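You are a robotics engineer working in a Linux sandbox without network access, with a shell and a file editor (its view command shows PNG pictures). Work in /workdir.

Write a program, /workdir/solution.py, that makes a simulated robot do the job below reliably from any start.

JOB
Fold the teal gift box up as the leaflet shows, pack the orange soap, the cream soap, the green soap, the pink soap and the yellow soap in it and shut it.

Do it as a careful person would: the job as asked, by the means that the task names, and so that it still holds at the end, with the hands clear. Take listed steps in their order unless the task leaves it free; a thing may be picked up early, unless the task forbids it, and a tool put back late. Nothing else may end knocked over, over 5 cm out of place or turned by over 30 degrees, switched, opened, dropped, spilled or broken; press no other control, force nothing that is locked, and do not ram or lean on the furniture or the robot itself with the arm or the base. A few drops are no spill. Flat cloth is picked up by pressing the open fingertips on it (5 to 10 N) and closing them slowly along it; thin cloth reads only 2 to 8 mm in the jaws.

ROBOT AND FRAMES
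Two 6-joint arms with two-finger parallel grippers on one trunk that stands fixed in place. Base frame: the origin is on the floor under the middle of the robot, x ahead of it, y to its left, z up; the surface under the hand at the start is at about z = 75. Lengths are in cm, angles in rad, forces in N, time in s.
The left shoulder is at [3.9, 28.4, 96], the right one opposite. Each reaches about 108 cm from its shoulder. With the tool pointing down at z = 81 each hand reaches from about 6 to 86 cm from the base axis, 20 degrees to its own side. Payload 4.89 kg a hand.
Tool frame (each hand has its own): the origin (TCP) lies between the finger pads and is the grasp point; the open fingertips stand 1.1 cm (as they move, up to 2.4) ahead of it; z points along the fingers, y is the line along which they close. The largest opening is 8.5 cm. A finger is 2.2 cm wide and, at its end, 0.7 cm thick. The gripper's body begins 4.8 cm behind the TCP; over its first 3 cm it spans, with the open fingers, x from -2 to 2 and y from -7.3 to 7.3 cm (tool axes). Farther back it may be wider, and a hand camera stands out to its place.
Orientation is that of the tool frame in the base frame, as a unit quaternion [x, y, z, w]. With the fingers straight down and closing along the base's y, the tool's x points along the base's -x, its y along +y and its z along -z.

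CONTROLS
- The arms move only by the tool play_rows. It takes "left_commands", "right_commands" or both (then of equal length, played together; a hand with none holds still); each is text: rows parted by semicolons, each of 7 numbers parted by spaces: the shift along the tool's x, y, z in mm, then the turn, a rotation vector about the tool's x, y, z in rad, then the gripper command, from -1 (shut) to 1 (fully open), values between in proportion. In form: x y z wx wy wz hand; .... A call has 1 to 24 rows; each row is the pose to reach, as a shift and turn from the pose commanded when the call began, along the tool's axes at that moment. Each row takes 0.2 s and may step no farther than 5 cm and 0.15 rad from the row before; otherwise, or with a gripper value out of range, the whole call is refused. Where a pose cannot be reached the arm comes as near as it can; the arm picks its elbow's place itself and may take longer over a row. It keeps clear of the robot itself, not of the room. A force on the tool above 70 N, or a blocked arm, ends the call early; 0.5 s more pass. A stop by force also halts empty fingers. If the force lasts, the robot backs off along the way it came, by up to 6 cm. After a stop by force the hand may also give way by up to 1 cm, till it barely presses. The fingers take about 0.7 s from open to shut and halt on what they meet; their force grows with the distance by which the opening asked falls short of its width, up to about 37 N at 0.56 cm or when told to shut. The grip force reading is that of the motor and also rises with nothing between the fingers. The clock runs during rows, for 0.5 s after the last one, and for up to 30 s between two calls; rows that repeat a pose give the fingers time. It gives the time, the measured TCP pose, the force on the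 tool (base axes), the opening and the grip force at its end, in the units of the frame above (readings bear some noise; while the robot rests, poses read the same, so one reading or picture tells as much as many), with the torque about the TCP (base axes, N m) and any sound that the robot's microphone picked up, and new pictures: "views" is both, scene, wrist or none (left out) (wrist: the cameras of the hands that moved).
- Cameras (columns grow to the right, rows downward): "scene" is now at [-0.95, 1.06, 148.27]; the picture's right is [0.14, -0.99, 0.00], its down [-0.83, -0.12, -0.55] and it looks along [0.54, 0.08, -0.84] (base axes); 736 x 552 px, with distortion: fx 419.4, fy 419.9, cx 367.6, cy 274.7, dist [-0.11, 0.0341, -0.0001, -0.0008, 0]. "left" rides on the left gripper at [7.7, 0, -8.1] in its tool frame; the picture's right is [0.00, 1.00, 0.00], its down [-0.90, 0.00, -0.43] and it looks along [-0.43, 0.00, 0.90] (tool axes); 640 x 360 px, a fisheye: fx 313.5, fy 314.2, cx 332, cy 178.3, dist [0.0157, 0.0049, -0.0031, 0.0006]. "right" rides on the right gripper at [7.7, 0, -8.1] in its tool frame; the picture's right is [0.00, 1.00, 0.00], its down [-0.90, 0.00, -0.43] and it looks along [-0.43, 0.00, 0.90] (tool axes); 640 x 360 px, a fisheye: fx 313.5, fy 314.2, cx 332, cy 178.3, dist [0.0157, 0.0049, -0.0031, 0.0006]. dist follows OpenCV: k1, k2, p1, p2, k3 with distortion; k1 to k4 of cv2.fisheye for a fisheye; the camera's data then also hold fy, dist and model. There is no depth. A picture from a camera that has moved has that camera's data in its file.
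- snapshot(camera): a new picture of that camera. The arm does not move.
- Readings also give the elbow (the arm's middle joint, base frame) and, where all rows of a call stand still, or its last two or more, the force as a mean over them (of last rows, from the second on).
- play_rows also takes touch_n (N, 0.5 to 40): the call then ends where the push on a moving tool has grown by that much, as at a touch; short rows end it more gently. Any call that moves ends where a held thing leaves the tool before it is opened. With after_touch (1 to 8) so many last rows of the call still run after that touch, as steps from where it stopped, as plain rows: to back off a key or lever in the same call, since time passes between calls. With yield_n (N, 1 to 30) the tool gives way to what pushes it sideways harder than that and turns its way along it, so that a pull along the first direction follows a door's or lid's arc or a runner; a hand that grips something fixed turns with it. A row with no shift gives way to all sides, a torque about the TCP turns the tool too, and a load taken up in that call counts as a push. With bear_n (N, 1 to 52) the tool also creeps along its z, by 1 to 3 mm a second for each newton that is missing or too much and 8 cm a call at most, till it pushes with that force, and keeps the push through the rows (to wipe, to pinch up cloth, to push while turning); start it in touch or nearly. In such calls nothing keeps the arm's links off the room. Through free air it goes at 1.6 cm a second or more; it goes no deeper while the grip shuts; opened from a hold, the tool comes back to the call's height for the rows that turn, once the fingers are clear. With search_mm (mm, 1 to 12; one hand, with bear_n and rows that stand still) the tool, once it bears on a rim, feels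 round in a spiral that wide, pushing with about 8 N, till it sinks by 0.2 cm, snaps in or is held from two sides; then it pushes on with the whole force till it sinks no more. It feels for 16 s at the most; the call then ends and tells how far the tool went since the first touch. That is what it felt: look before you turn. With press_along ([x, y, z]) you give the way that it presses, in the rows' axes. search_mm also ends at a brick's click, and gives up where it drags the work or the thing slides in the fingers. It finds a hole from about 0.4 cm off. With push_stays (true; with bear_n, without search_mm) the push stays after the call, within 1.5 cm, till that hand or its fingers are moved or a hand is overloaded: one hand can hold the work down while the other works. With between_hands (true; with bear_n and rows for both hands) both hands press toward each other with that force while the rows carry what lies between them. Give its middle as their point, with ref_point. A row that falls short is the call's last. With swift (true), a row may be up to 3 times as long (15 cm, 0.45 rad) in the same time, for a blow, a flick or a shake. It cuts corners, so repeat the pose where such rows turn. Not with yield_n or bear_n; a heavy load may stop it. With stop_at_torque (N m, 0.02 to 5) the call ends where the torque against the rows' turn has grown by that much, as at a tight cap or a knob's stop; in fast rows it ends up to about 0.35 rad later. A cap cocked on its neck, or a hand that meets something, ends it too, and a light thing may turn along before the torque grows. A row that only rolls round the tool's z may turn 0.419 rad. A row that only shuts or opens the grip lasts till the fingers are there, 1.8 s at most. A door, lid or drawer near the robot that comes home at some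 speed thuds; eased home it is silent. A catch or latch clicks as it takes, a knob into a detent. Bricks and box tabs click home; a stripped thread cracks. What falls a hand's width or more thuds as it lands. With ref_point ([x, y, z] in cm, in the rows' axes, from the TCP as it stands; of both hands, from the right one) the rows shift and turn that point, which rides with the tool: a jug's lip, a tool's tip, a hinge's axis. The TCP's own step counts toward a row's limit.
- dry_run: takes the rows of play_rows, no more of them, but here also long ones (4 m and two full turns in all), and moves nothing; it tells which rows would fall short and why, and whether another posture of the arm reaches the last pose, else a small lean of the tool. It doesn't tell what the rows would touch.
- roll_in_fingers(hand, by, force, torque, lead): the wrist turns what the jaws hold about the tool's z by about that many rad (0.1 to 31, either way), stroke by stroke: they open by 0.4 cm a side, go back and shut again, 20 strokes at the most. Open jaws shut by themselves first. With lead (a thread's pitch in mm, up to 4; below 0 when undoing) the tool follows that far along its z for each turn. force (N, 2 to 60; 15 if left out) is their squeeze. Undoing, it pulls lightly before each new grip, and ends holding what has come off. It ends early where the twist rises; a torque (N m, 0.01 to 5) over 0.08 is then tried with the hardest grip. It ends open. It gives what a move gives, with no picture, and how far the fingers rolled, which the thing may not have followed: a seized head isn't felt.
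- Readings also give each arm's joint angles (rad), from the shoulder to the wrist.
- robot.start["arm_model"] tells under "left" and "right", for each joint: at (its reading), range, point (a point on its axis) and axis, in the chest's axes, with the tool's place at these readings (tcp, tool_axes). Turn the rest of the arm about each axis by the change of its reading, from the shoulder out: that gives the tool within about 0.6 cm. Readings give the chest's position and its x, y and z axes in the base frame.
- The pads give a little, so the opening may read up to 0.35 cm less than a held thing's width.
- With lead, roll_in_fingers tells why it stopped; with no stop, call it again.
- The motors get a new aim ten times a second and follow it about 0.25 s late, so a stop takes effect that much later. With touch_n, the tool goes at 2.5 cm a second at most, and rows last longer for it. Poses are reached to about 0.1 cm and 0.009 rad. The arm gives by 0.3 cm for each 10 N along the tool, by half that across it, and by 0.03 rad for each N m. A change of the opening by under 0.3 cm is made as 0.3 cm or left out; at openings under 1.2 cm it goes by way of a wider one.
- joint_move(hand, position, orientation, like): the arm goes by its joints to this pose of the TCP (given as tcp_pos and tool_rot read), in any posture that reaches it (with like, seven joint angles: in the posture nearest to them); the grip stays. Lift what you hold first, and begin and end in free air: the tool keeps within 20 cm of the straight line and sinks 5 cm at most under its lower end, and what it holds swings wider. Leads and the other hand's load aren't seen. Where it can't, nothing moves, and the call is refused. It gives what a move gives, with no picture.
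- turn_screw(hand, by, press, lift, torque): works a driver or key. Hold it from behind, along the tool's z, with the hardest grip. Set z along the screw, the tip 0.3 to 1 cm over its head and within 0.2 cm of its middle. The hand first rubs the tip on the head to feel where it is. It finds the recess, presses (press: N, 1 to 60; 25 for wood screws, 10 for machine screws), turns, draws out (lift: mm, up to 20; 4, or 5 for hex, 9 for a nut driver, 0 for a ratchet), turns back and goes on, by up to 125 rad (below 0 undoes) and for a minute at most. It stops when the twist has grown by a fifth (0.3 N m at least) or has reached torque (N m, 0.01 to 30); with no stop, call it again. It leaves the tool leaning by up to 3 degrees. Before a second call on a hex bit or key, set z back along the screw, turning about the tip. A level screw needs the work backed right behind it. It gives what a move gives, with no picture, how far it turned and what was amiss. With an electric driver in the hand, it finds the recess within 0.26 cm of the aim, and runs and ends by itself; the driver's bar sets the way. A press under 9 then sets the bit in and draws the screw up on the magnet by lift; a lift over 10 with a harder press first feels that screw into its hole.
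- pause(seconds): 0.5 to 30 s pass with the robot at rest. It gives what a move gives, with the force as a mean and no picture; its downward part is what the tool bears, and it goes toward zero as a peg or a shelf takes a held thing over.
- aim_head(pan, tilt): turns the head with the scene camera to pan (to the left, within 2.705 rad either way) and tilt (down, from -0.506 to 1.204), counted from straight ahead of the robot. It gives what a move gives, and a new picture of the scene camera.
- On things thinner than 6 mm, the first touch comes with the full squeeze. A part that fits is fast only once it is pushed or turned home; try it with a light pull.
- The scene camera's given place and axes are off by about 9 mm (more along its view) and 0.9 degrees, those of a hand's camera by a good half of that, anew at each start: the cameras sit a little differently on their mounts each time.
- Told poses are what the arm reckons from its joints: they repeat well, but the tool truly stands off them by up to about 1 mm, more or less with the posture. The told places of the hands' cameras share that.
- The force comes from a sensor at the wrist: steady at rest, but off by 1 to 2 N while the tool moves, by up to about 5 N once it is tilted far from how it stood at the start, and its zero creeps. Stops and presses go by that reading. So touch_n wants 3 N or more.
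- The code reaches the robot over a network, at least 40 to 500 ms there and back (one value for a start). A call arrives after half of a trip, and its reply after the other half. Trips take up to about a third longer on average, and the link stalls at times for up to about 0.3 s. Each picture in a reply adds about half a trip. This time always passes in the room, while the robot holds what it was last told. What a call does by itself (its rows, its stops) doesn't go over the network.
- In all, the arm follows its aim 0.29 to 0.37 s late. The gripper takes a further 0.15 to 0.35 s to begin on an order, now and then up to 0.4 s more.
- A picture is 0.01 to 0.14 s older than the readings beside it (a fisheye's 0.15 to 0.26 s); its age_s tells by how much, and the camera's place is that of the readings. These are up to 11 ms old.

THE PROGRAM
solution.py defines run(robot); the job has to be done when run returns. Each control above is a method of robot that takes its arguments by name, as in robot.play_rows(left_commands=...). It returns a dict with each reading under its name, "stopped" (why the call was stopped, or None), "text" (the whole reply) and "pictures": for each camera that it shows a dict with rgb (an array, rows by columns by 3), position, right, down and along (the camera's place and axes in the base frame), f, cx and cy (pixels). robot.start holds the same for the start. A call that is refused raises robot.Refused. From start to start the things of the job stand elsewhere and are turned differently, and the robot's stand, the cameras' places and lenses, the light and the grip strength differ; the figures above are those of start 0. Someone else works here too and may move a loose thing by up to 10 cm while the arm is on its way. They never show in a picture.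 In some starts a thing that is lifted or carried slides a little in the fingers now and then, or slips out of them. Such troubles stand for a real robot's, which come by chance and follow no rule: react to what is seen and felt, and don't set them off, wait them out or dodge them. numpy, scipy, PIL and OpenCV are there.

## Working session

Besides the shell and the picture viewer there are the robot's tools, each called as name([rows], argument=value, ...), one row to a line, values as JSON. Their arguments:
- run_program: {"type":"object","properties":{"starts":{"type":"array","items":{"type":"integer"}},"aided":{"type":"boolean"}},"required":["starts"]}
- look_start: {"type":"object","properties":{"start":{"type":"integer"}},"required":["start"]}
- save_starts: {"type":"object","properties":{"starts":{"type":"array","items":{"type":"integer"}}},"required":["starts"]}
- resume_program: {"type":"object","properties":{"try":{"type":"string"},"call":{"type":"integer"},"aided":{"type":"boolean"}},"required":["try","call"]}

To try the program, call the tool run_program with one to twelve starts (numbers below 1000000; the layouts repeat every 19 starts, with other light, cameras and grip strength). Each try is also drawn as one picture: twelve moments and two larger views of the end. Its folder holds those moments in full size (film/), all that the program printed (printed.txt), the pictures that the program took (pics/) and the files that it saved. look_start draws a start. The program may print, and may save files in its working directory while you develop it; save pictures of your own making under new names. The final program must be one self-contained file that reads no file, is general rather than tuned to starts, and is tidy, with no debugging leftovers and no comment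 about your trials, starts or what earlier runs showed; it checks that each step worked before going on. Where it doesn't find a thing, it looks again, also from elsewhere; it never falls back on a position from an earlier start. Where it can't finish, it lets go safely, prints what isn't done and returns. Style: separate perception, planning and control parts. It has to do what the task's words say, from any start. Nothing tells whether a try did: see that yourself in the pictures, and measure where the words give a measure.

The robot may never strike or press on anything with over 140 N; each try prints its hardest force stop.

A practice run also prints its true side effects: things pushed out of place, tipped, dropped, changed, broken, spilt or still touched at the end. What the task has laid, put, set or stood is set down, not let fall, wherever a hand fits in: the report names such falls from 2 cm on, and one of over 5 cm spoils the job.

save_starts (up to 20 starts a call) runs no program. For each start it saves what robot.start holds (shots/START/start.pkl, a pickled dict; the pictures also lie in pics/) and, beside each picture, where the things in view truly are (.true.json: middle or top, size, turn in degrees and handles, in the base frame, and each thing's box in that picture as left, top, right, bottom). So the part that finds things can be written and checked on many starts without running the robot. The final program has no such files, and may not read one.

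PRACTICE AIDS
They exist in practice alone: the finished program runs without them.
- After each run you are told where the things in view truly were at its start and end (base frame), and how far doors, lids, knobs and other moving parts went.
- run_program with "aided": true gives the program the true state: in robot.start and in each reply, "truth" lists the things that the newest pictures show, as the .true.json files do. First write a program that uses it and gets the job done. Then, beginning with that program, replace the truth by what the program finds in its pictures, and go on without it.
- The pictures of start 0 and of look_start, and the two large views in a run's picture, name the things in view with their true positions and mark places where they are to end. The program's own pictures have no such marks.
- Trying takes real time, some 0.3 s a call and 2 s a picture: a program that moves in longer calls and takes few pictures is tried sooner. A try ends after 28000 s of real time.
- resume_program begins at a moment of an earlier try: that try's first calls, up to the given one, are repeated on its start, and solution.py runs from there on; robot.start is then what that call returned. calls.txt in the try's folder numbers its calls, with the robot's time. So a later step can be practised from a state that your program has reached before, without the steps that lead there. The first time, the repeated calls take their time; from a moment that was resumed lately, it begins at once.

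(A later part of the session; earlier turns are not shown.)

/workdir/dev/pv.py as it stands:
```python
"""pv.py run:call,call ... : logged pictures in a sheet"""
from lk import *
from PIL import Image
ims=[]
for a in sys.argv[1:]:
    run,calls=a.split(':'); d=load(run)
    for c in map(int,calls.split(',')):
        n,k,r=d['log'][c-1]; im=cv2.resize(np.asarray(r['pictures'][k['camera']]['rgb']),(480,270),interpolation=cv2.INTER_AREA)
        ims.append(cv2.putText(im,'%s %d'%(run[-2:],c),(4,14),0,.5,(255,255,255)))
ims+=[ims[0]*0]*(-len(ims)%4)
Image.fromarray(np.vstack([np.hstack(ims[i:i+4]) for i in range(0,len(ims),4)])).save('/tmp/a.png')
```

```bash
cd /workdir/dev; sed -n 400,760p ../src/f_job.py
```

```text
        self.look(side)

    def open_flap(self, side):
        """Bend the flap up a little, so that a finger fits under it."""
        if self.angle('flap') < 15:
            self.lift_edge(side, FLAPS[side], 15, 56)
        else:
            self.travel(side, shifted(FLAPS[side].wedge()[0], Z * 10), 12)

    def hold_lid(self, side, hold):
        """Press the lid flat; the tray may then tip up a little by the back wall's spring."""
        self.hold(side, hold)
        self.assume(lid=0.0, floor=0.1, back_wall=0.1)
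        self.unsettle(('floor', 'back wall', 0.1, 30))
        self.look(-side)

    def release_lid(self, side, v):
        self.unsettle(('back wall', 0.1, 45))
        self.assume(floor=0.0, lid=0.1)
        self.hands.go(side, [shifted(self.hands.aim[side], Z * 7)], 1.0)
        self.travel(side, resting(side, v))
        self.look(side)

    def fold_wings(self):
        for side in HANDS:
            name = HANDS[side] + ' wing'
            if self.angle(name) < 34:
                self.make_room(wing_stage(side), wing_stage(1), back_stage(self.lid_worker()))
                self.travel(side, resting(side, 20))
                self.hold_lid(-side, WING_HOLDS[-side])
                self.fold(side, [(name, 0, 100)], WINGS[side], resting(side, 20), 100, 0.5, 42)
                self.release_lid(-side, 14)

    def fold_flap(self):
        side = self.lid_worker()
        self.make_room(back_stage(side))
        rest = tip_pose((side * 7, 28, 15), side * U, gap=4.5)
        self.travel(side, rest)
        self.hold_lid(-side, FLAP_HOLDS[-side])
        self.fold(side, [('flap', 0, 100)], FLAPS[side], rest, 150, 6, 71)
        self.release_lid(-side, 4)

    def stand_lid(self):
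        """Raise the back wall again and break the crease of the lid."""
        side = self.lid_worker()
        self.make_room(back_stage(side))
        if side > 0:
            self.travel(-1, on_front_wall(-1, -7.9, 10))
            self.look(-1)
            self.stand_on_wall(-1)
        else:
            self.travel(-1, resting(-1, 14, 20), 20)
            self.hold(1, CORNER_HOLD)
            self.look(-1)
        self.unsettle(('back wall', 10, 75), ('lid', 0.1, 45))
        path = tilting_lid(side, max(3.0, self.angle('back wall') - 4), 112)
        self.travel(side, shifted(path[0], V * 2.5 + Z * 3), 18)
        self.go(side, [shifted(path[0], V * 2.5)] * 2, 1.0)
        self.go(side, path + path[-1:] * 8, 1.5)
        self.go(side, tilting_lid(side, 34, 112)[::-1], 2.0)
        self.go(side, [shifted(self.pose(side), V * 2 + Z * 10)])
        self.travel(side, resting(side, 6, 24), 26)
        self.travel(-side, resting(-side, -2, 18))
        self.look(side, -side)
        if self.angle('back wall') < 28:
            raise Failure('the back wall does not stay up')


class Packer(Bench):
    """Takes the soaps to the box with the right hand."""
    CARRY = 6.4

    def __init__(self, robot):
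        super().__init__(robot)
        self.packed = {}

    def in_box(self, soap):
        u, v, _ = self.eyes.place.local(soap.place.origin)
        return abs(u) < 12 and abs(v) < 10

    def soaps_showing(self):
        """The colours of the soaps that the last look at the box showed in it."""
        return {colour for view in self.eyes.views for colour in SOAP_COLOURS
                if any(map(self.in_box, find_soap(view, colour, self.eyes.place.z + CARD)))}

    def awkward(self, soap):
        """Whether a soap lies in or by the box, on a narrow face, or on something else."""
        u, v, z = self.eyes.place.local(soap.place.origin)
        return abs(u) < 16 and abs(v) < 13 or soap.size[2] > SOAP[2] or z > BOARD_HEIGHT + 1.0

    def blocks(self, colour):
        """What the fingers have to keep clear of."""
        place = self.eyes.place
        walls = [(Place(*place.points((*middle, 0))[:2], place.yaw, place.z), size) for middle, size in TRAY_WALLS]
        return walls + [(soap.place, soap.size) for other, soap in self.soaps.items() if other != colour]

    def cross(self, goal, height):
        """Travel round the raised lid."""
        place, now = self.eyes.place, self.hands.aim[1]
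        start, end = place.local(now.p), place.local(goal.p)
        if (start[0] < 19) != (end[0] < 19) and max(start[1], end[1]) > 0:
            via = place.points((21, min(start[1], end[1], 0), max(height, min(start[2], end[2]))))
            self.hands.travel(1, Pose(via, (goal if end[0] < 19 else now).R, goal.gap), via[2])
        self.hands.travel(1, goal, place.z + height)

    def over_another(self, soap, colour):
        return any(np.all(abs(other.place.local(soap.place.origin)[:2]) < other.size[:2] / 2)
                   for name, other in self.soaps.items() if name != colour)

    def sight(self, colour, camera='right'):
        """The soap in a new picture, or None; other soaps that are seen to have moved are noted too."""
        def off(fit, other):
            return np.linalg.norm(fit.place.origin - self.soaps[other].place.origin) if other in self.soaps else 0.0

        def best(height):
            fits = find_soap(view, colour, self.eyes.place.z + height, STANCES, 0.3 if camera == 'right' else 0.05)
            fits = [fit for fit in fits if self.table.support(fit.place.origin) > -2 and off(fit, colour) < 45]
            return min(fits, key=lambda fit: fit.misfit + 0.008 * min(off(fit, colour), 20), default=None)

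        view = self.eyes.view(camera)
        for other in [other for other in self.soaps if other != colour and other not in self.packed]:
            fits = find_soap(view, other, self.soaps[other].place.z, slack=0.1)
            if fits and fits[0].misfit < 0.12 and 2.5 < min(off(fit, other) for fit in fits) and off(fits[0], other) < 14:
                self.soaps[other] = fits[0]
        soap = best(0.5)
        return best(0.5 + SOAP[2]) if soap and self.over_another(soap, colour) else soap

    def search(self, colour):
        """Look for a soap from higher up, and from elsewhere."""
        place = self.eyes.place
        board = np.median([soap.place.origin for soap in self.soaps.values()], axis=0)
        last = self.soaps[colour].place.origin if colour in self.soaps else board
        for point in (last, place.points((2, 0, 0)), place.points((22, 0, 0)), board):
            self.cross(tip_pose((point[0] - 3, point[1], place.z + 26), -U, gap=8.0), 26)
            if soap := self.sight(colour):
                return soap
        self.park(1)
        if soap := self.sight(colour, 'scene'):
            return soap
        raise Failure(f'the {colour} soap is not in sight')

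    def plan(self, colour, failed):
        """The grip for a soap and its spot in the box; an awkward soap gets no spot, as it has to be laid down first."""
        soap = self.soaps[colour]
        free = [] if self.awkward(soap) or len(failed) > 1 else [spot for spot in SPOTS if spot not in self.packed.values()]
        return choose_grip(soap, free, self.blocks(colour), self.hands.arms[1], self.table, failed)

    def approach(self, colour, failed):
        """Bring the open hand over the soap, till two looks agree on where it lies."""
        soap = self.soaps.get(colour) or self.search(colour)
        for looks in range(8):
            self.soaps[colour] = soap
            if self.awkward(soap):
                self.cross(tip_pose((soap.place.x + 5.2, soap.place.y, self.eyes.place.z + 15), -U, gap=8.0), 15)
            else:
                self.cross(self.plan(colour, failed)[0].pose(4.5, 1.6), 8 if looks else 11)
            seen = self.sight(colour)
            if seen and np.linalg.norm((seen.place.origin - soap.place.origin)[:2]) < 0.3 and (seen.size == soap.size).all():
                self.soaps[colour] = seen
                return
            soap = seen or self.search(colour)
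        raise Failure(f'the {colour} soap does not keep still')

    def pick(self, grip, spot):
        wider = 1.6 if grip.room(self.blocks(None)) > 0 or not self.in_box(grip.soap) else 1.0
        self.cross(grip.pose(2.5 if spot else 6.5, wider), 7)
        higher = max(0.0, self.eyes.place.z - grip.soap.place.z)
        if self.hands.touches(1, [grip.pose(higher, wider)], 6):
            higher = self.hands.aim[1].p[2] - grip.pose(0, wider).p[2] + 0.4
            if higher > 1.4:
                raise Failure('something is in the way of the fingers')
        self.hands.go(1, [grip.pose(higher, -0.4)])
        if not self.holds(grip) or spot and self.hands.measured(1).gap > grip.width + 0.2:
            self.hands.go(1, [grip.pose(higher, wider)])
            raise Failure('missed the soap')

    def lift(self, grip, height):
        self.hands.go(1, [shifted(self.hands.aim[1], Z * (self.eyes.place.z + height - grip.soap.place.z))], 1.5)

    def holds(self, grip):
        return self.hands.measured(1).gap > grip.width - 0.3

    def set_down(self, quickly):
        """Lower the soap, the first cm quickly, till it touches, and let go."""
        self.hands.go(1, [shifted(self.hands.aim[1], -Z * quickly)], 1.5)
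        self.hands.touches(1, [shifted(self.hands.aim[1], -Z * 7)], 3.5, 0.3)
        opened = shifted(self.hands.aim[1], Z * 0.1)._replace(gap=self.hands.measured(1).gap + 0.85)
        self.hands.go(1, [opened] * 6)
        self.hands.go(1, [shifted(opened, -8 * opened.R[:, 2])], 2.0)

    def put(self, colour, grip, spot):
        """Carry the soap to its spot, see how it sits in the fingers, and set it down there."""
        place = self.eyes.place
        pose = grip.holding((spot.x, spot.y, self.CARRY), -V)
        self.lift(grip, self.CARRY)
        self.cross(place.pose(pose), self.CARRY)
        fits = find_soap(self.eyes.view('right'), colour, place.z + self.CARRY, slack=0.3)
        if not self.holds(grip):
            raise Failure(f'the {colour} soap slipped out')
        bottom = self.CARRY
        if fits:
            _, v, bottom = place.local(fits[0].place.origin)
            if abs(v - spot.y) > 0.3:
                self.go(1, [shifted(pose, V * np.clip(spot.y - v, -2.5, 2.5))], 1.0)
        self.set_down(min(bottom, self.CARRY) - CARD - 1.5)

    def put_back(self, colour, grip):
        """Lay an awkward soap flat on a free place."""
        landing = choose_landing(grip, self.homes, self.blocks(colour), self.hands.arms[1], self.table)
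        self.lift(grip, self.CARRY + 2)
        self.cross(shifted(landing, Z * (self.CARRY + 1.5)), self.CARRY + 2)
        self.set_down(self.CARRY - 2.5)
        self.lose(colour, landing.p)

    def lose(self, colour, point):
        """All that is known of the soap is that it lies somewhere under this point."""
        self.soaps[colour] = Soap(Place(*point[:2], 0, self.eyes.place.z + SOAP[2]), SOAP, np.inf)

    def pack(self, colour):
        """Pack one soap; one that slips or lands badly is taken up again."""
        failed = []
        for _ in range(8):
            self.approach(colour, failed)
            grip, spot = self.plan(colour, failed)
            try:
                failed.append(grip)
                self.pick(grip, spot)
                failed.clear()
                with self.hands.carrying():
                    self.put(colour, grip, spot) if spot else self.put_back(colour, grip)
            except Failure as failure:
                print('Trying again:', failure)
                self.lose(colour, self.hands.aim[1].p)
                if self.holds(grip) and self.hands.aim[1].gap < grip.width:
                    self.set_down(0)
                self.hands.rise(1, self.eyes.place.z + 12)
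                continue
            if spot and self.lies_in(colour, spot):
                self.packed[colour] = spot
                return
        raise Failure(f'the {colour} soap is not in the box')

    def lies_in(self, colour, spot):
        """Look whether the soap lies flat in its spot."""
        place = self.eyes.place
        self.travel(1, tip_pose((spot.x / 2 + 2, -3, 14), -V, gap=7.5))
        self.look(1)
        self.soaps[colour] = Soap(Place(*place.points(spot.origin)[:2], place.yaw + spot.yaw, place.z + CARD), SOAP, 0.0)
        soap = self.soaps[colour] = self.sight(colour) or self.search(colour)
        u, v, z = self.eyes.place.local(soap.place.origin)
        return soap.size[2] == SOAP[2] and z < 1.2 and abs(u - spot.x) < 1.0 and abs(v - spot.y) < 1.1

    def pack_soaps(self):
        if not self.packed:
            self.make_room(SHUT_STAGE)
        self.clear_hand(-1, self.eyes.place)
        for colour in SOAP_COLOURS:
            if colour not in self.packed:
                self.pack(colour)
        for colour in SOAP_COLOURS.keys() - self.soaps_showing():
            if not self.lies_in(colour, self.packed[colour]):
                del self.packed[colour]
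                raise Failure(f'the {colour} soap is out of its place')


class Job(Folder, Packer):
    """Shuts the box, and strings the steps together."""

    def at_corners(self, steps):
        self.hands.follow({s: [self.eyes.place.pose(at_corner(s, *step)) for step in steps] for s in HANDS})

    def tuck_wings(self):
        """Raise the lid, squeeze its wings in and lower it till they stand within the sides."""
        self.travel(-1, resting(-1, -2, 20), 20)
        self.travel(1, resting(1, -2, 20), 20)
        self.assume(lid=4.0)
        self.unsettle(('back wall', 10, 75), ('lid', 0.1, 55))
        self.look(-1, 1)
        start = min(55, self.angle('back wall') + self.angle('lid'))
        self.go(1, [tip_pose((21, 0, 18), -V, gap=4.5), tip_pose((20, 22, 17), -V, gap=4.5),
                    at_corner(1, start, 0, 5, 1), at_corner(1, start, 0, 4)])
        self.go(1, [at_corner(1, a, 0) for a in np.linspace(start, 90, 9)], 2.0)
        self.go(-1, [BESIDE_LID, at_corner(-1, 90, 0, 3, 5), at_corner(-1, 90, 0, 2),
                     at_corner(-1, 90, 0)])
        self.at_corners([(a, 0) for a in range(93, 121, 3)])
        self.at_corners([(120 + fold / 25, fold) for fold in range(5, 96, 5)])
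        self.at_corners([(a, 95) for a in np.linspace(126, 155, 14)])
        self.hands.wait(2)
        self.at_corners([(155, fold) for fold in range(90, -1, -5)])
        self.go(-1, [at_corner(-1, 155, 0, 1), at_corner(-1, 155, 0, 2, 4), tip_pose((-12, -12, 17), -V, gap=5),
                     on_front_wall(-1, -12, 12), on_front_wall(-1, -12, 12)], 3.0)

    def return_to_lid(self):
        """Take up the work on a lid whose wings stand within the sides already."""
        tilt = min(155, self.angle('back wall') + self.angle('lid'))
        self.go(1, [at_corner(1, tilt, 0, 2, 4), at_corner(1, tilt, 0, 1), at_corner(1, 155, 0)], 2.0)
        self.travel(-1, on_front_wall(-1, -12, 12), 17)

    def tuck_flap(self):
        """The left fingers guide the flap behind the front wall while the right hand presses the lid home."""
        self.assume(back_wall=90.0, left_wing=88.0, right_wing=88.0, lid=64.0)
        self.unsettle(('lid', 55, 72))
        self.look(-1)
        self.go(-1, [on_front_wall(-1, -11, 6)])
        self.stand_on_wall(-1)
        self.go(1, [at_corner(1, a, 0) for a in np.linspace(157, 169, 12)])
        self.go(-1, [on_front_wall(-1, v, z) for v, z in ((-8.5, 5.6), (-10, 7), (-12, 12))], 1.0)
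        self.go(1, [at_corner(1, a, 0) for a in np.linspace(171, 185, 14)])
        self.hands.wait(14)
        self.go(1, [at_corner(1, 185, 0, 0, 2)], 0.5)

    def shut(self):
        try:
            if self.angle('back wall') < 75:
                self.tuck_wings()
                self.tuck_flap()
            elif self.angle('lid') < 82:
                self.return_to_lid()
                self.tuck_flap()
            self.check_lid()
        finally:
            self.unsettle(('back wall', 10, 92), ('lid', 0.1, 96))

    def check_lid(self):
        """With the hands clear, the lid has to stay level, with its flap inside, and hide the soaps."""
        self.travel(1, resting(1, 1, 16), 16)
        self.travel(-1, resting(-1, -10, 16), 16)
        self.assume(back_wall=90.0, lid=90.0, flap=90.0)
        self.unsettle(('lid', 30, 96), ('flap', 0, 90))
        self.look(1)
        if self.angle('flap') < 52:
            raise Failure('the flap is outside the box')
        self.unsettle(('lid', 30, 96))
        self.look(-1, 1)
        if self.angle('lid') + self.angle('back wall') < 174 or self.soaps_showing():
            raise Failure('the lid is not shut')

    def work(self):
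        steps = [('find the box and the soaps', self.survey), ('fold the sides', self.fold_sides),
                 ('turn the ears in', self.fold_ears), ('lock the front wall', self.roll_front),
                 ('raise the back wall', self.raise_back), ('fold the wings', self.fold_wings),
                 ('fold the flap', self.fold_flap), ('stand the lid up', self.stand_lid),
                 ('pack the soaps', self.pack_soaps), ('shut the lid', self.shut)]
        for done, (_, step) in enumerate(steps):
            try:
                self.persist(step)
            except Failure as failure:
                print(f'Stopped, as {failure}. Not done:', ', '.join(what for what, _ in steps[done:]))
                return
        print('The box is folded, packed and shut.')


def run(robot):
    Job(robot).work()
```

```bash
cd /workdir/dev; ls ../runs/059_start53/pics | grep png | tail -42 | tr '\n' ' '; grep -n "soap" ../runs/059_start53/trace.txt | head -20; python3 pv.py 059_start53:39,323,326,331
```

```text
342_right.png 345_right.png 352_right.png 356_right.png 363_right.png 369_right.png 370_right.png 373_right.png 376_right.png 379_right.png 382_right.png 384_right.png 387_right.png 389_right.png 391_right.png 393_scene.png 395_right.png 397_right.png 400_right.png 403_right.png 405_right.png 408_right.png 410_right.png 412_right.png 414_scene.png 416_right.png 418_right.png 421_right.png 424_right.png 426_right.png 429_right.png 431_right.png 433_right.png 435_scene.png 437_right.png 439_right.png 442_right.png 444_right.png 460_left.png 461_right.png 478_left.png 479_right.png 64:[306]   soap orange n1 h2.2 fit 0.21 err 0.14 -0.10 -0.20 1 true [60.0, -5.3, 76.8] 161.0 tilt 0
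65:[313]   soap orange n2 h2.2 fit 0.04 err 0.14 -0.12 -0.30 -0 true [47.8, 29.5, 82.9] 169.0 tilt 0
68:[320]   soap orange n3 h2.2 fit 0.04 err 0.07 -0.14 0.04 -0 true [47.8, 29.6, 76.4] 170.0 tilt 0
70:[323]   soap cream NONE true [49.2, -5.2, 76.8] 154.0 tilt 0
72:[325]   soap cream NONE true [49.2, -5.2, 76.8] 154.0 tilt 0
73:[328]   soap cream n1 h4.2 fit 0.29 err 26.57 -22.85 0.65 -78 true [49.2, -5.2, 76.8] 154.0 tilt 0
74:[331]   soap cream NONE true [49.2, -5.2, 76.8] 154.0 tilt 0
76:[333]   soap cream NONE true [49.2, -5.2, 76.8] 154.0 tilt 0
77:[336]   soap cream NONE true [49.2, -5.2, 76.8] 154.0 tilt 0
78:[338]   soap cream n1 h2.2 fit 0.24 err 38.10 85.80 -0.26 77 true [49.2, -5.2, 76.8] 154.0 tilt 0
79:[340]   soap cream NONE true [49.2, -5.2, 76.8] 154.0 tilt 0
80:[344]   soap cream NONE true [49.2, -5.2, 76.8] 154.0 tilt 0
82:[346]   soap cream NONE true [49.2, -5.2, 76.8] 154.0 tilt 0
83:[349]   soap cream n1 h4.2 fit 0.26 err 26.57 -22.94 0.61 -84 true [49.2, -5.2, 76.8] 154.0 tilt 0
84:[352]   soap cream NONE true [49.2, -5.2, 76.8] 154.0 tilt 0
86:[354]   soap cream NONE true [49.2, -5.2, 76.8] 154.0 tilt 0
87:[357]   soap cream n1 h2.2 fit 0.29 err 28.19 -25.32 -0.33 -42 true [49.2, -5.2, 76.8] 154.0 tilt 0
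88:[359]   soap cream n1 h2.2 fit 0.24 err 38.54 86.39 -0.26 74 true [49.2, -5.2, 76.8] 154.0 tilt 0
89:[361]   soap cream NONE true [49.2, -5.2, 76.8] 154.0 tilt 0
90:[365]   soap cream NONE true [49.2, -5.2, 76.8] 154.0 tilt 0Traceback (most recent call last):
  File "/workdir/dev/pv.py", line 8, in <module>
    n,k,r=d['log'][c-1]; im=cv2.resize(np.asarray(r['pictures'][k['camera']]['rgb']),(480,270),interpolation=cv2.INTER_AREA)
                                                                ~^^^^^^^^^^
KeyError: 'camera'
```

```bash
cd /workdir/dev; cat pv.py; grep -n snapshot ../runs/059_start53/calls.txt | sed -n 40,62p; cat ../runs/059_start53/pics/000_scene.json
```

```text
"""pv.py run:call,call ... : logged pictures in a sheet"""
from lk import *
from PIL import Image
ims=[]
for a in sys.argv[1:]:
    run,calls=a.split(':'); d=load(run)
    for c in map(int,calls.split(',')):
        n,k,r=d['log'][c-1]; im=cv2.resize(np.asarray(r['pictures'][k['camera']]['rgb']),(480,270),interpolation=cv2.INTER_AREA)
        ims.append(cv2.putText(im,'%s %d'%(run[-2:],c),(4,14),0,.5,(255,255,255)))
ims+=[ims[0]*0]*(-len(ims)%4)
Image.fromarray(np.vstack([np.hstack(ims[i:i+4]) for i in range(0,len(ims),4)])).save('/tmp/a.png')
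248:248 715.7 s snapshot
251:251 723.8 s snapshot
254:254 734.3 s snapshot
260:260 750.3 s snapshot
266:266 764.9 s snapshot
273:273 790.6 s snapshot
276:276 797.9 s snapshot
282:282 814.9 s snapshot
292:292 852.6 s snapshot
293:293 853.6 s snapshot
296:296 862.6 s snapshot
302:302 877.4 s snapshot
306:306 885.7 s snapshot
313:313 900.8 s snapshot
319:319 912.6 s snapshot
320:320 913.8 s snapshot
323:323 920.6 s snapshot
325:325 924.8 s snapshot
328:328 930.9 s snapshot
331:331 939.2 s snapshot
333:333 942.8 s snapshot
336:336 950.4 s snapshot
338:338 954.2 s snapshot
{"position": [-0.79, 0.75, 148.4], "right": [0.0961, -0.9954, 0.0], "down": [-0.8234, -0.0795, -0.5619], "along": [0.5593, 0.054, -0.8272], "f": 426.0, "cx": 367.6, "cy": 274.7, "fy": 426.5, "dist": [-0.11, 0.0341, -0.0001, -0.0008, 0], "model": "radial", "age_s": 0.036}
```

```bash
cd /workdir/dev; python3 pv.py 059_start53:306,323,325,331,333,340,352,361
```

```text
(no output)
```

View /tmp/a.png

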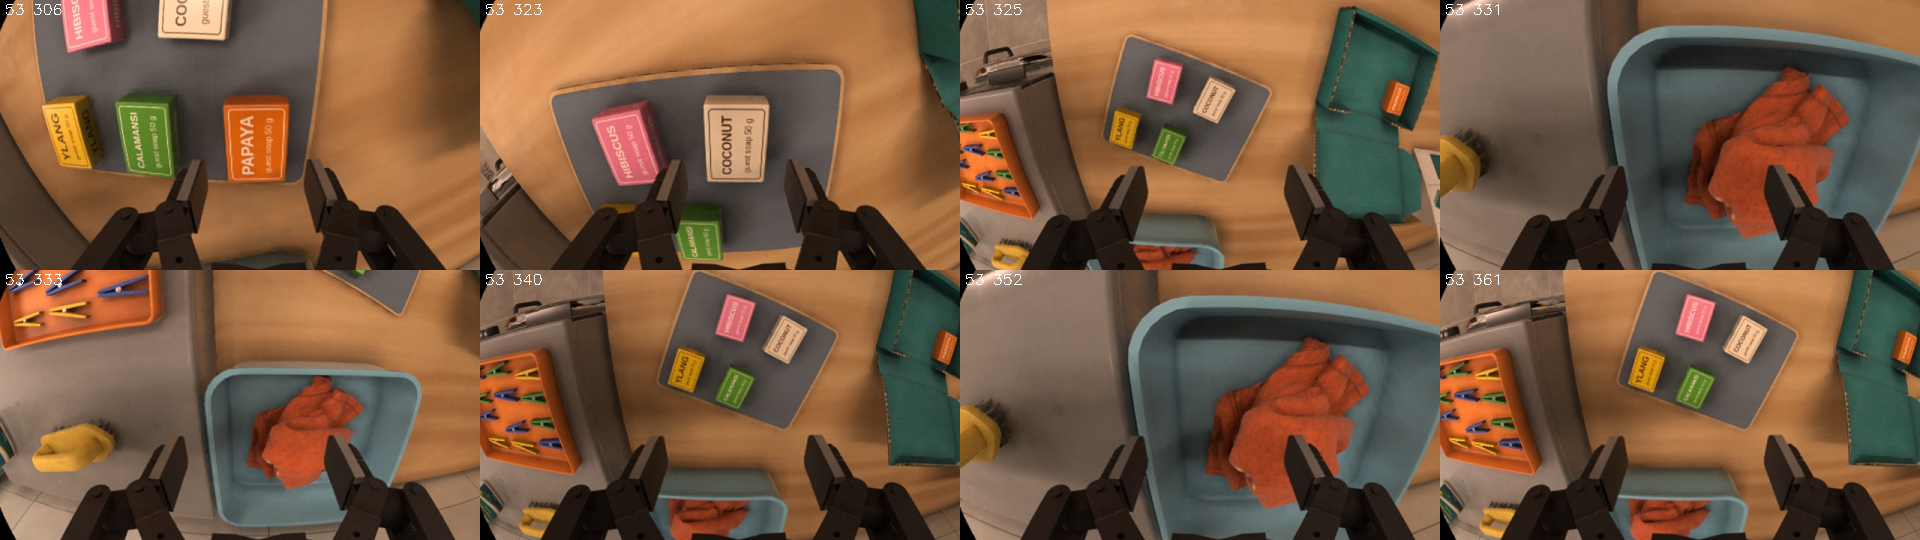

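View /workdir/runs/059_start53/pics/039_scene.png

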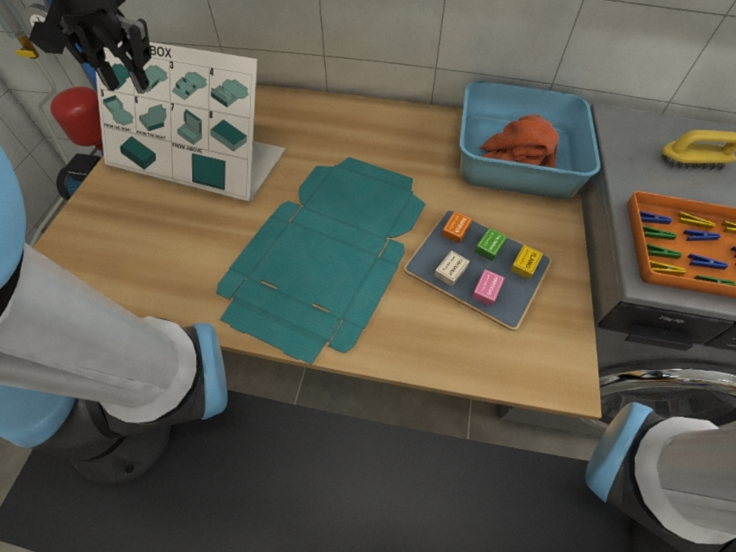

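```bash
cd /workdir/dev; sed -n 1,130p ../src/b_perception.py; cat lk.py; cat t17.py
```

```text
# ======================================================================================================
# Perception
# ======================================================================================================

Sighting = namedtuple('Sighting', 'place angles doubt support')


def sample(image, pixels, outside=0.0):
    shape = pixels.shape[:-1]
    values = ndimage.map_coordinates(image, [pixels[..., 1].ravel(), pixels[..., 0].ravel()], order=1, cval=outside)
    return values.reshape(shape)


def morph(mask, operation, size):
    kernel = cv2.getStructuringElement(cv2.MORPH_ELLIPSE, (size, size))
    return cv2.morphologyEx(mask.astype(np.uint8), operation, kernel) > 0


def convex(mask):
    hull = cv2.convexHull(np.argwhere(mask)[:, ::-1].astype(np.int32))
    return cv2.fillConvexPoly(np.zeros(mask.shape, np.uint8), hull, 1) > 0


def signed_distance(mask):
    """Distance from the mask's border in cells, negative within it."""
    outer, inner = (cv2.distanceTransform(m.astype(np.uint8), cv2.DIST_L2, cv2.DIST_MASK_PRECISE) for m in (~mask, mask))
    return np.minimum(outer, 1e3) - inner


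class View:
    """One picture with its camera.  `mount` is the camera's error: a shift and a turn in its own axes."""

    def __init__(self, camera, picture, mount):
        self.camera, self.data, self.mount = camera, picture, mount
        self.told_origin = np.asarray(picture['position'], float)
        self.told_axes = np.column_stack([picture[key] for key in ('right', 'down', 'along')])
        self.rgb = cv2.GaussianBlur(np.asarray(picture['rgb'], np.float32), (0, 0), 0.7) + 4
        red, green, blue = np.moveaxis(self.rgb, -1, 0)
        self.red, self.blue, self.light = np.log(red / green), np.log(blue / green), self.rgb.mean(axis=-1)
        self.warmth = red - green
        self.teal = (self.red < -0.36) & (self.blue > -0.3) & (self.blue < 0.12)
        self.wood = (self.red > 0.08) & (self.red < 0.42) & (self.blue < -0.22) & (self.blue > -0.8)
        grey = (self.red > -0.36) & (self.red - self.blue < 0.33)
        self.foreign = morph(morph(grey, cv2.MORPH_OPEN, 5), cv2.MORPH_DILATE, 5).astype(np.float32)
        self.card = self.teal.astype(np.float32) - morph(self.wood, cv2.MORPH_OPEN, 3)

    @cached_property
    def contrast(self):
        """The steepest change of colour or brightness, from one pixel to the next, near each pixel."""
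        slopes = [np.hypot(*np.gradient(image)) for image in (self.red, self.blue, np.log(self.light))]
        return ndimage.maximum_filter(sum(slopes), 5)

    @property
    def origin(self):
        return self.told_origin + self.told_axes @ self.mount[:3]

    @property
    def axes(self):
        return self.told_axes @ Rotation.from_rotvec(self.mount[3:]).as_matrix()

    def project(self, points):
        x, y, z = np.moveaxis((points - self.origin) @ self.axes, -1, 0)
        k = self.data['dist']
        if self.data['model'] == 'fisheye':
            r = np.hypot(x, y) + 1e-9
            angle = np.arctan2(r, z)
            a2 = np.minimum(angle, 1.5) ** 2
            scale = angle * (1 + a2 * (k[0] + a2 * (k[1] + a2 * (k[2] + a2 * k[3])))) / r
            u, v = x * scale, y * scale
        else:
            x, y = x / np.maximum(z, 1e-3), y / np.maximum(z, 1e-3)
            r2 = np.minimum(x * x + y * y, 2.0)
            scale = 1 + r2 * (k[0] + r2 * (k[1] + r2 * k[4]))
            u = x * scale + 2 * k[2] * x * y + k[3] * (r2 + 2 * x * x)
            v = y * scale + 2 * k[3] * x * y + k[2] * (r2 + 2 * y * y)
        return np.stack([self.data['cx'] + self.data['f'] * u, self.data['cy'] + self.data['fy'] * v], axis=-1)

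    def shows(self, pixels, border=4):
        height, width = self.light.shape
        x, y = pixels[..., 0], pixels[..., 1]
        return (x > border) & (x < width - 1 - border) & (y > border) & (y < height - 1 - border)


class Grid:
    """Square cells over the table's plane; the first index runs along x, the second along y."""
    CELL = 0.5
    XS, YS = np.arange(5, 110, CELL), np.arange(-75, 85, CELL)

    @classmethod
    def points(cls, z):
        x, y = np.meshgrid(cls.XS, cls.YS, indexing='ij')
        return np.stack([x, y, np.full_like(x, z)], axis=-1)

    @classmethod
    def read(cls, image, x, y):
        i = np.clip(np.rint((x - cls.XS[0]) / cls.CELL).astype(int), 0, len(cls.XS) - 1)
        j = np.clip(np.rint((y - cls.YS[0]) / cls.CELL).astype(int), 0, len(cls.YS) - 1)
        return image[i, j]


# ---- the box ------------------------------------------------------------------------------------------

def first_hit(eye, targets, angles):
    """How far along the way from the eye to each target (1 = at it) a panel is first met."""
    nearest = np.full(len(targets), np.inf)
    for panel, (R, t) in zip(PANELS.values(), panel_frames(angles).values()):
        start, way = (eye - t) @ R, (targets - eye) @ R
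        share = (HALF - start[2]) / np.where(abs(way[:, 2]) < 1e-9, 1e-9, way[:, 2])
        hit = (share > 0) & inside(panel.outline, start + way * share[:, None], 0.02)
        nearest = np.where(hit, np.minimum(nearest, share), nearest)
    return nearest


class Edges:
    """The edges of the box that a view should show as a border of teal.

    A cut edge that faces the camera shows the card's brown core, so it has a second border where card lies behind it.
    """

    def __init__(self, view, place, angles, panels=None):
        self.view = view
        eye = place.local(view.origin)
        chosen = np.flatnonzero(np.isin(FINE_RIM.owner, [list(PANELS).index(name) for name in panels or PANELS]))
        index = np.concatenate([chosen, chosen[FINE_RIM.cut[chosen]]])
        near, cut = np.arange(len(index)) < len(chosen), FINE_RIM.cut[index]
        points, along, normal = (a[index] for a in FINE_RIM.folded(angles))
        sight = unit(eye - points)
        facing = np.sum(normal * sight, axis=1)
"""Replays a logged look: lk.py run call [overlay]"""
from vis import *
import shim
def rundir(run):
    import os
    return f'/workdir/runs/{run}' if os.path.isdir(f'/workdir/runs/{run}') else sorted(glob.glob(f'/workdir/runs/{run}*'))[0]
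def load(run):
    return pickle.load(open(rundir(run)+'/log.pkl','rb'))
def truth_at(d,n,m):
    """truth accumulated up to call m"""
    ang=dict(FLAT); tp=None
    for name,k,r in d['log'][:m]:
        p,a,_=shim.truth_of([r])
        if p: tp=p
        ang.update(a)
    return tp,ang
def views_of(d,L):
    n=L['call']; vs=[]
    for name,k,r in d['log'][n:n+len(L['cams'])]:
        c=k['camera']; vs.append(View(c,r['pictures'][c],L['mounts'][c].copy()))
    return vs
def err(tp,p):
    e=tp.local(p.origin); return '%.2f %.2f %.1f'%(e[0],e[1],wrap(p.yaw-tp.yaw))
if __name__=='__main__':
    d=load(sys.argv[1]); L=min(d['looks'],key=lambda L:abs(L['call']+len(L['cams'])-int(sys.argv[2])))
    vs=views_of(d,L); tp,ta=truth_at(d,L['call'],L['call']+len(vs))
    E=Eyes(None); E.place=Place(*L['place']); E.angles=L['angles']
    s=E.follow(vs,E.place,L['scans'],L['kw'].get('reach',1.0))
    print('both',err(tp,s.place),'%.2f'%s.support,{k:(round(a),round(ta[k])) for k,a in s.angles.items() if a or abs(ta[k])>2})
    for v in vs:
        q=E.follow([v],E.place,L['scans'],L['kw'].get('reach',1.0)); print(v.camera,err(tp,q.place),'%.2f'%q.support,{k:(round(a),round(ta[k])) for k,a in q.angles.items() if a},np.round(v.mount,3))
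    sheet([overlay(v,s.place,s.angles,1.5) for v in vs]+([overlay(v,Place(tp.x,tp.y,tp.yaw,s.place.z),ta,1.5) for v in vs] if len(sys.argv)>3 else []),2)
from lk import *
for a in sys.argv[1:]:
    run,colour,calls=a.split(':'); d=load(run); M=d['looks'][-1]['mounts']
    for c in map(int,calls.split(',')):
        n,k,r=d['log'][c-1]; v=View('right',r['pictures']['right'],M['right'].copy()); t=shim.truth_of([r])[2].get(colour)
        if not t: continue
        fits=[f for f in find_soap(v,colour,75.5,STANCES,0.3) if np.hypot(f.place.x-t['centre'][0],f.place.y-t['centre'][1])<8]
        print(run,c,colour,'cam',np.round(v.origin-t['centre']),'tilt',t['tilt'],'z',t['centre'][2],*['h%.1f fit %.2f err %.2f %.2f %.2f %.0f'%(f.size[2],f.misfit,*(f.place.origin+Z*f.size[2]/2-t['centre']),wrap(f.place.yaw-t['yaw'],180)) for f in fits])
```

```bash
cd /workdir/dev; ls ../runs | grep -E "^05[0-9]" | tr '\n' ' '; ls ../shots | tr '\n' ' '; cat colors.py; cat vis.py; sed -n 130,280p ../src/b_perception.py; du -sh ../runs; df -h /workdir | tail -1
```

```text
050_start4 051_start4 052_start4 053_start14 054_start0 054_start12 054_start5 055_start1 055_start10 055_start16 055_start18 055_start3 055_start4 055_start5 055_start7 056_start14 056_start16 056_start18 056_start9 057_start19 057_start21 057_start25 057_start27 057_start28 057_start29 057_start30 057_start32 057_start34 057_start35 057_start36 057_start37 058_start19 058_start20 058_start22 058_start23 058_start24 058_start25 058_start26 058_start30 058_start31 058_start33 058_start36 058_start37 059_start39 059_start40 059_start43 059_start44 059_start46 059_start48 059_start49 059_start50 059_start51 059_start53 059_start54 059_start55 0 1 10 11 12 13 14 15 16 17 18 2 3 4 5 6 7 8 9 import sys; sys.path.insert(0,'dev')
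from cam import *
import math
def chroma(px):
    px=px.astype(float)+4; return np.log(px[...,0]/px[...,1]),np.log(px[...,2]/px[...,1]),px.mean(-1)
rows={}
for s in range(19):
    T={}
    for cam in('scene','left','right'):
        for t in json.load(open(f'shots/{s}/pics/000_{cam}.true.json'))['things']: T[t['name']]=t
    if s<3: print({k:(v.get('size'),v.get('foot_top_z')) for k,v in T.items() if 'peg' not in k and 'size' in v})
    assert T['teal gift box']['size']==[21.3,16.3,0.3],T['teal gift box']
    for cam in('scene','left','right'):
        c=load(f'shots/{s}/pics/000_{cam}.png')
        def samp(name,t,uv,z):
            a=math.radians(t['yaw']); P=[[t['centre'][0]+u*math.cos(a)-v*math.sin(a),t['centre'][1]+u*math.sin(a)+v*math.cos(a),z] for u,v in uv]
            px=project(c,P).round().astype(int); H,W=c['rgb'].shape[:2]
            if (px<0).any() or (px[:,0]>=W).any() or (px[:,1]>=H).any(): return
            v=np.median(np.stack(chroma(c['rgb'][px[:,1],px[:,0]]),-1),0); rows.setdefault((name,cam=='scene'),[]).append(v)
        b=T['teal gift box']; g=[(u,v) for u in(-4,-2,0,2,4) for v in(-4,-2,0,2,4)]
        samp('teal',b,g,75.3); samp('wood',b,[(u,v) for u in(-18,18) for v in(-4,-2,0,2,4)],75)
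        if cam=='scene':
          for n in T:
            if n.endswith('soap'):
                m=np.zeros(c['rgb'].shape[:2],bool); l,t_,r,bt=T[n]['box']; 
                samp(n,T[n],[(u,v) for u in(-1.5,-.7,0,.7,1.5) for v in(-1,0,1)],77.9)
for k,v in sorted(rows.items()):
    v=np.array(v); print(k,len(v),'min',v.min(0).round(2),'med',np.median(v,0).round(2),'max',v.max(0).round(2))
import sys; sys.path.insert(0,'/workdir/dev')
from sol import *
import pickle, json, time, glob
from PIL import Image
NAMES={'lid flap':'flap','left lid wing':'left wing','right lid wing':'right wing'}
def truth_box(things,place=None,angles=None):
    angles=dict(angles or FLAT)
    for t in things:
        n=t['name']
        if n=='teal gift box': place=Place(t['centre'][0],t['centre'][1],t['yaw'],75.)
        elif n.startswith('teal') and 'now' in t: angles[NAMES.get(n[14:],n[14:])]=t['now']
    return place,angles
def overlay(view,place,angles,s=2,reach=.3):
    im=cv2.resize(np.asarray(view.data['rgb']),None,fx=s,fy=s,interpolation=cv2.INTER_CUBIC)
    e=Edges(view,place,angles)
    for p in e.pixels: cv2.circle(im,tuple(np.rint((p+.5)*s-.5).astype(int)),1,(255,0,0),-1)
    e.search(reach)
    for p in e.pixels: cv2.circle(im,tuple(np.rint((p+.5)*s-.5).astype(int)),1,(255,255,255),-1)
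    return im
def sheet(ims,cols,path='/tmp/a.png'):
    h=max(i.shape[0] for i in ims); w=max(i.shape[1] for i in ims); rows=-(-len(ims)//cols)
    o=np.zeros((rows*h,cols*w,3),np.uint8)
    for k,i in enumerate(ims): o[k//cols*h:k//cols*h+i.shape[0],k%cols*w:k%cols*w+i.shape[1]]=i
    Image.fromarray(o).save(path)
def shot(s):
    st=pickle.load(open(f'/workdir/shots/{s}/start.pkl','rb')); T=[]
    for cam in('scene','left','right'): T+=json.load(open(f'/workdir/shots/{s}/pics/000_{cam}.true.json'))['things']
    return st,T
        facing = np.sum(normal * sight, axis=1)
        core = cut & (np.sum(np.cross(along, normal) * sight, axis=1) > 0.5)
        side = np.where((facing > 0) == near, 1, -1)[:, None]
        points = points + side * HALF * normal
        outward = unit(np.cross(along, sight)) * side
        distance = np.linalg.norm(eye - points, axis=1)
        at, within, beyond = ((first_hit(eye, points + k * outward, angles) - 1) * distance for k in (0, -0.25, 0.35))
        pixels = view.project(place.points(points))
        keep = near & (abs(facing) > 0.12) & (cut | np.isinf(beyond)) | core & np.isfinite(within) & (near | (within > 0.8))
        keep &= (at > -0.1) & view.shows(pixels) & (sample(view.foreign, pixels, 1.0) < 0.5)
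        self.index, self.offset = index[keep], side[keep] * HALF
        self.pixels = pixels[keep]
        tangent = unit(view.project(place.points(points + 0.05 * along))[keep] - self.pixels)
        across = view.project(place.points(points + 0.05 * outward))[keep] - self.pixels
        self.normal = np.stack([-tangent[:, 1], tangent[:, 0]], axis=1)
        self.normal *= np.sign(np.sum(self.normal * across, axis=1))[:, None]
        self.scale = np.linalg.norm(across, axis=1) / 0.05

    def profile(self, image, steps, outside=0.0):
        return sample(image, self.pixels[:, None] + steps[None, :, None] * self.normal[:, None], outside)

    def strength(self, reach):
        """For steps across each edge, how clearly teal gives way to a warm colour there."""
        limit = np.maximum(reach * self.scale, 2.0)
        steps = np.arange(-math.ceil(limit.max(initial=2.0)), math.ceil(limit.max(initial=2.0)) + 0.1, 0.5)
        rise = self.profile(self.view.warmth, steps + 1) - self.profile(self.view.warmth, steps - 1)
        rise /= self.profile(self.view.light, steps - 1.5, 255.0) + 10
        valid = (self.profile(self.view.red, steps - 2) < -0.33) & (self.profile(self.view.blue, steps - 2) > -0.3)
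        valid &= (self.profile(self.view.foreign, steps, 1.0) < 0.5) & (abs(steps) <= limit[:, None])
        return steps, rise, valid, limit

    def search(self, reach):
        """Find the edges within reach; keep those that were found.  Gives the share found."""
        steps, rise, valid, limit = self.strength(reach)
        peak = valid & (rise > 0.2) & (rise >= np.roll(rise, 1, axis=1)) & (rise > np.roll(rise, -1, axis=1))
        peak[:, [0, -1]] = False
        merit = peak * np.minimum(rise, 0.5) * (1 - 0.6 * abs(steps) / limit[:, None])
        found = np.flatnonzero(merit.max(axis=1, initial=0) > 0)
        best = merit[found].argmax(axis=1)
        before, at, after = (rise[found, best + k] for k in (-1, 0, 1))
        shift = steps[best] + 0.25 * (before - after) / (before - 2 * at + after)
        self.expected = len(self.index)
        self.index, self.offset, self.normal, self.scale = (
            a[found] for a in (self.index, self.offset, self.normal, self.scale))
        self.pixels = self.pixels[found] + shift[:, None] * self.normal

    def misfit(self, place, folded):
        points = folded[0][self.index] + self.offset * folded[2][self.index]
        miss = np.sum((self.view.project(place.points(points)) - self.pixels) * self.normal, axis=1)
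        return miss / np.hypot(0.4, 0.05 * self.scale)

    def evidence(self, reach):
        """Positive for edges that are where they should be, negative where the card is missing."""
        _, rise, valid, _ = self.strength(reach)
        seen = np.clip((rise * valid).max(axis=1, initial=0) / 0.4, 0, 1)
        within = sample(self.view.card, self.pixels - self.normal * (0.35 * self.scale[:, None] + 1))
        return np.sum(seen ** 2 - 0.2 + np.minimum(within, 0))


def hanging_from(name):
    """A panel and all panels that it carries."""
    family = [name]
    for other, panel in PANELS.items():
        if panel.parent in family:
            family.append(other)
    return family


def coverage(view, place, angles):
    """The teal, less the table's wood, that the box covers in the view, in cm² at the box's distance."""
    pixels = view.project(place.points(FINE_RIM.folded(angles)[0]))
    mask = np.zeros(view.card.shape, np.uint8)
    for index in range(len(PANELS)):
        cv2.fillPoly(mask, [np.rint(pixels[FINE_RIM.owner == index]).astype(np.int32)], 1)
    return np.vdot(mask, view.card) * (np.linalg.norm(view.origin - place.origin) / view.data['f']) ** 2


def scan_together(views, place, angles, scans):
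    """Rough angles for several scans at once, by the outline alone."""
    ranges = [[dict.fromkeys(names, float(a)) for a in np.linspace(low, high, 10)] for *names, low, high in scans]
    trials = [{**angles, **{name: a for part in parts for name, a in part.items()}} for parts in itertools.product(*ranges)]
    return max(trials, key=lambda trial: sum(coverage(view, place, trial) for view in views))


def scan_angle(views, place, angles, names, low, high):
    """The angle, between low and high and the same for the named creases, that the pictures bear out best."""
    family = hanging_from(names[0])
    corners = np.vstack([PANELS[name].outline for name in family]) - PANELS[names[0]].hinge
    options = np.arange(low, high + 0.1, max(1.0, math.degrees(0.3 / np.max(corners @ PANELS[names[0]].out))))
    trials = [{**angles, **dict.fromkeys(names, float(a))} for a in options]
    return max(trials, key=lambda trial: sum(
        Edges(view, place, trial, family).evidence(0.2) + 0.5 * coverage(view, place, trial) for view in views))


def fit_box(views, place, angles, reaches=(1.0, 0.5, 0.25), calibrate=(), slack=4.0, locked=(), panels=None):
    """Fit the box's place and the angles of its folded, loose creases to the edges in the views.

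    The mounts of the cameras named in `calibrate` are fitted too, and are changed in place.
    """
    names = [name for name in PANELS if angles[name] and name not in locked]
    mounts = [next(view.mount for view in views if view.camera == camera) for camera in calibrate]
    state = np.concatenate([[place.x, place.y, place.yaw], [angles[name] for name in names], *mounts])
    prior = np.concatenate([state[:3 + len(names)], np.zeros(6 * len(mounts))])
    spread = np.concatenate([[1.0, 1.0, 3.0], [slack] * len(names), *[[0.5] * 3 + [0.009] * 3 for _ in mounts]])

    def unpack(state):
        for k, mount in enumerate(mounts):
            mount[:] = state[3 + len(names) + 6 * k:][:6]
        return Place(*state[:3], place.z), {**angles, **dict(zip(names, state[3:]))}

    def misfit(state, edges):
        where, folds = unpack(state)
        folded = FINE_RIM.folded(folds)
        return np.concatenate([e.misfit(where, folded) for e in edges])

    for reach in reaches:
        edges = [Edges(view, *unpack(state), panels) for view in views]
        for e in edges:
            e.search(reach)
        for _ in range(3):
            miss = misfit(state, edges)
            slopes = np.column_stack([(misfit(state + step, edges) - miss) / 0.01 for step in np.diag(spread * 0.01)])
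            weight = 0.2 / (1 + (miss / (6 * reach)) ** 2) ** 2
            normal = slopes.T @ (slopes * weight[:, None]) + np.eye(len(state))
            state = state - spread * np.linalg.solve(normal, slopes.T @ (miss * weight) + (state - prior) / spread)
    good = np.sum(abs(misfit(state, edges)) < 2.5)
    doubt = dict(zip(['x', 'y', 'yaw', *names], spread * np.sqrt(np.diag(np.linalg.inv(normal)))))
    return Sighting(*unpack(state), doubt, good / max(sum(e.expected for e in edges), 60))


def search_box(view, z, angles):
    """Where the box, folded by the given angles, covers the most teal in the view; None if it is not there."""
    cells = Grid.points(z)
    labels, count = ndimage.label(morph(sample(view.card, view.project(cells)) > 0.5, cv2.MORPH_CLOSE, 5))
    points, along, normal = COARSE_RIM.folded(angles)
    points = points + 0.7 * np.cross(normal, along)
    shifts = np.array([(x, y, 0) for x in range(-8, 9) for y in range(-8, 9)], float)
    best, best_score = None, 0.4
    for label in np.flatnonzero(np.bincount(labels.ravel())[1:] * Grid.CELL ** 2 > 150) + 1:
        middle = cells[labels == label].mean(axis=0)
        for yaw in range(-180, 180, 4):
            turned = points @ turn(Z, yaw).T
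            lifted = (middle - view.origin) * turned[:, 2].mean() / (z - view.origin[2])
            origins = middle - (turned.mean(axis=0) - lifted) * (1, 1, 0) + shifts
            card = sample(view.card, view.project(origins[:, None] + turned))
            scores = np.mean(card + np.minimum(card, 0), axis=1)
            if scores.max() > best_score:
                best_score, best = scores.max(), Place(*origins[scores.argmax(), :2], yaw, z)
    return best
5.4G	../runs
/dev/vda        252G  6.9G   75G   9% /
```

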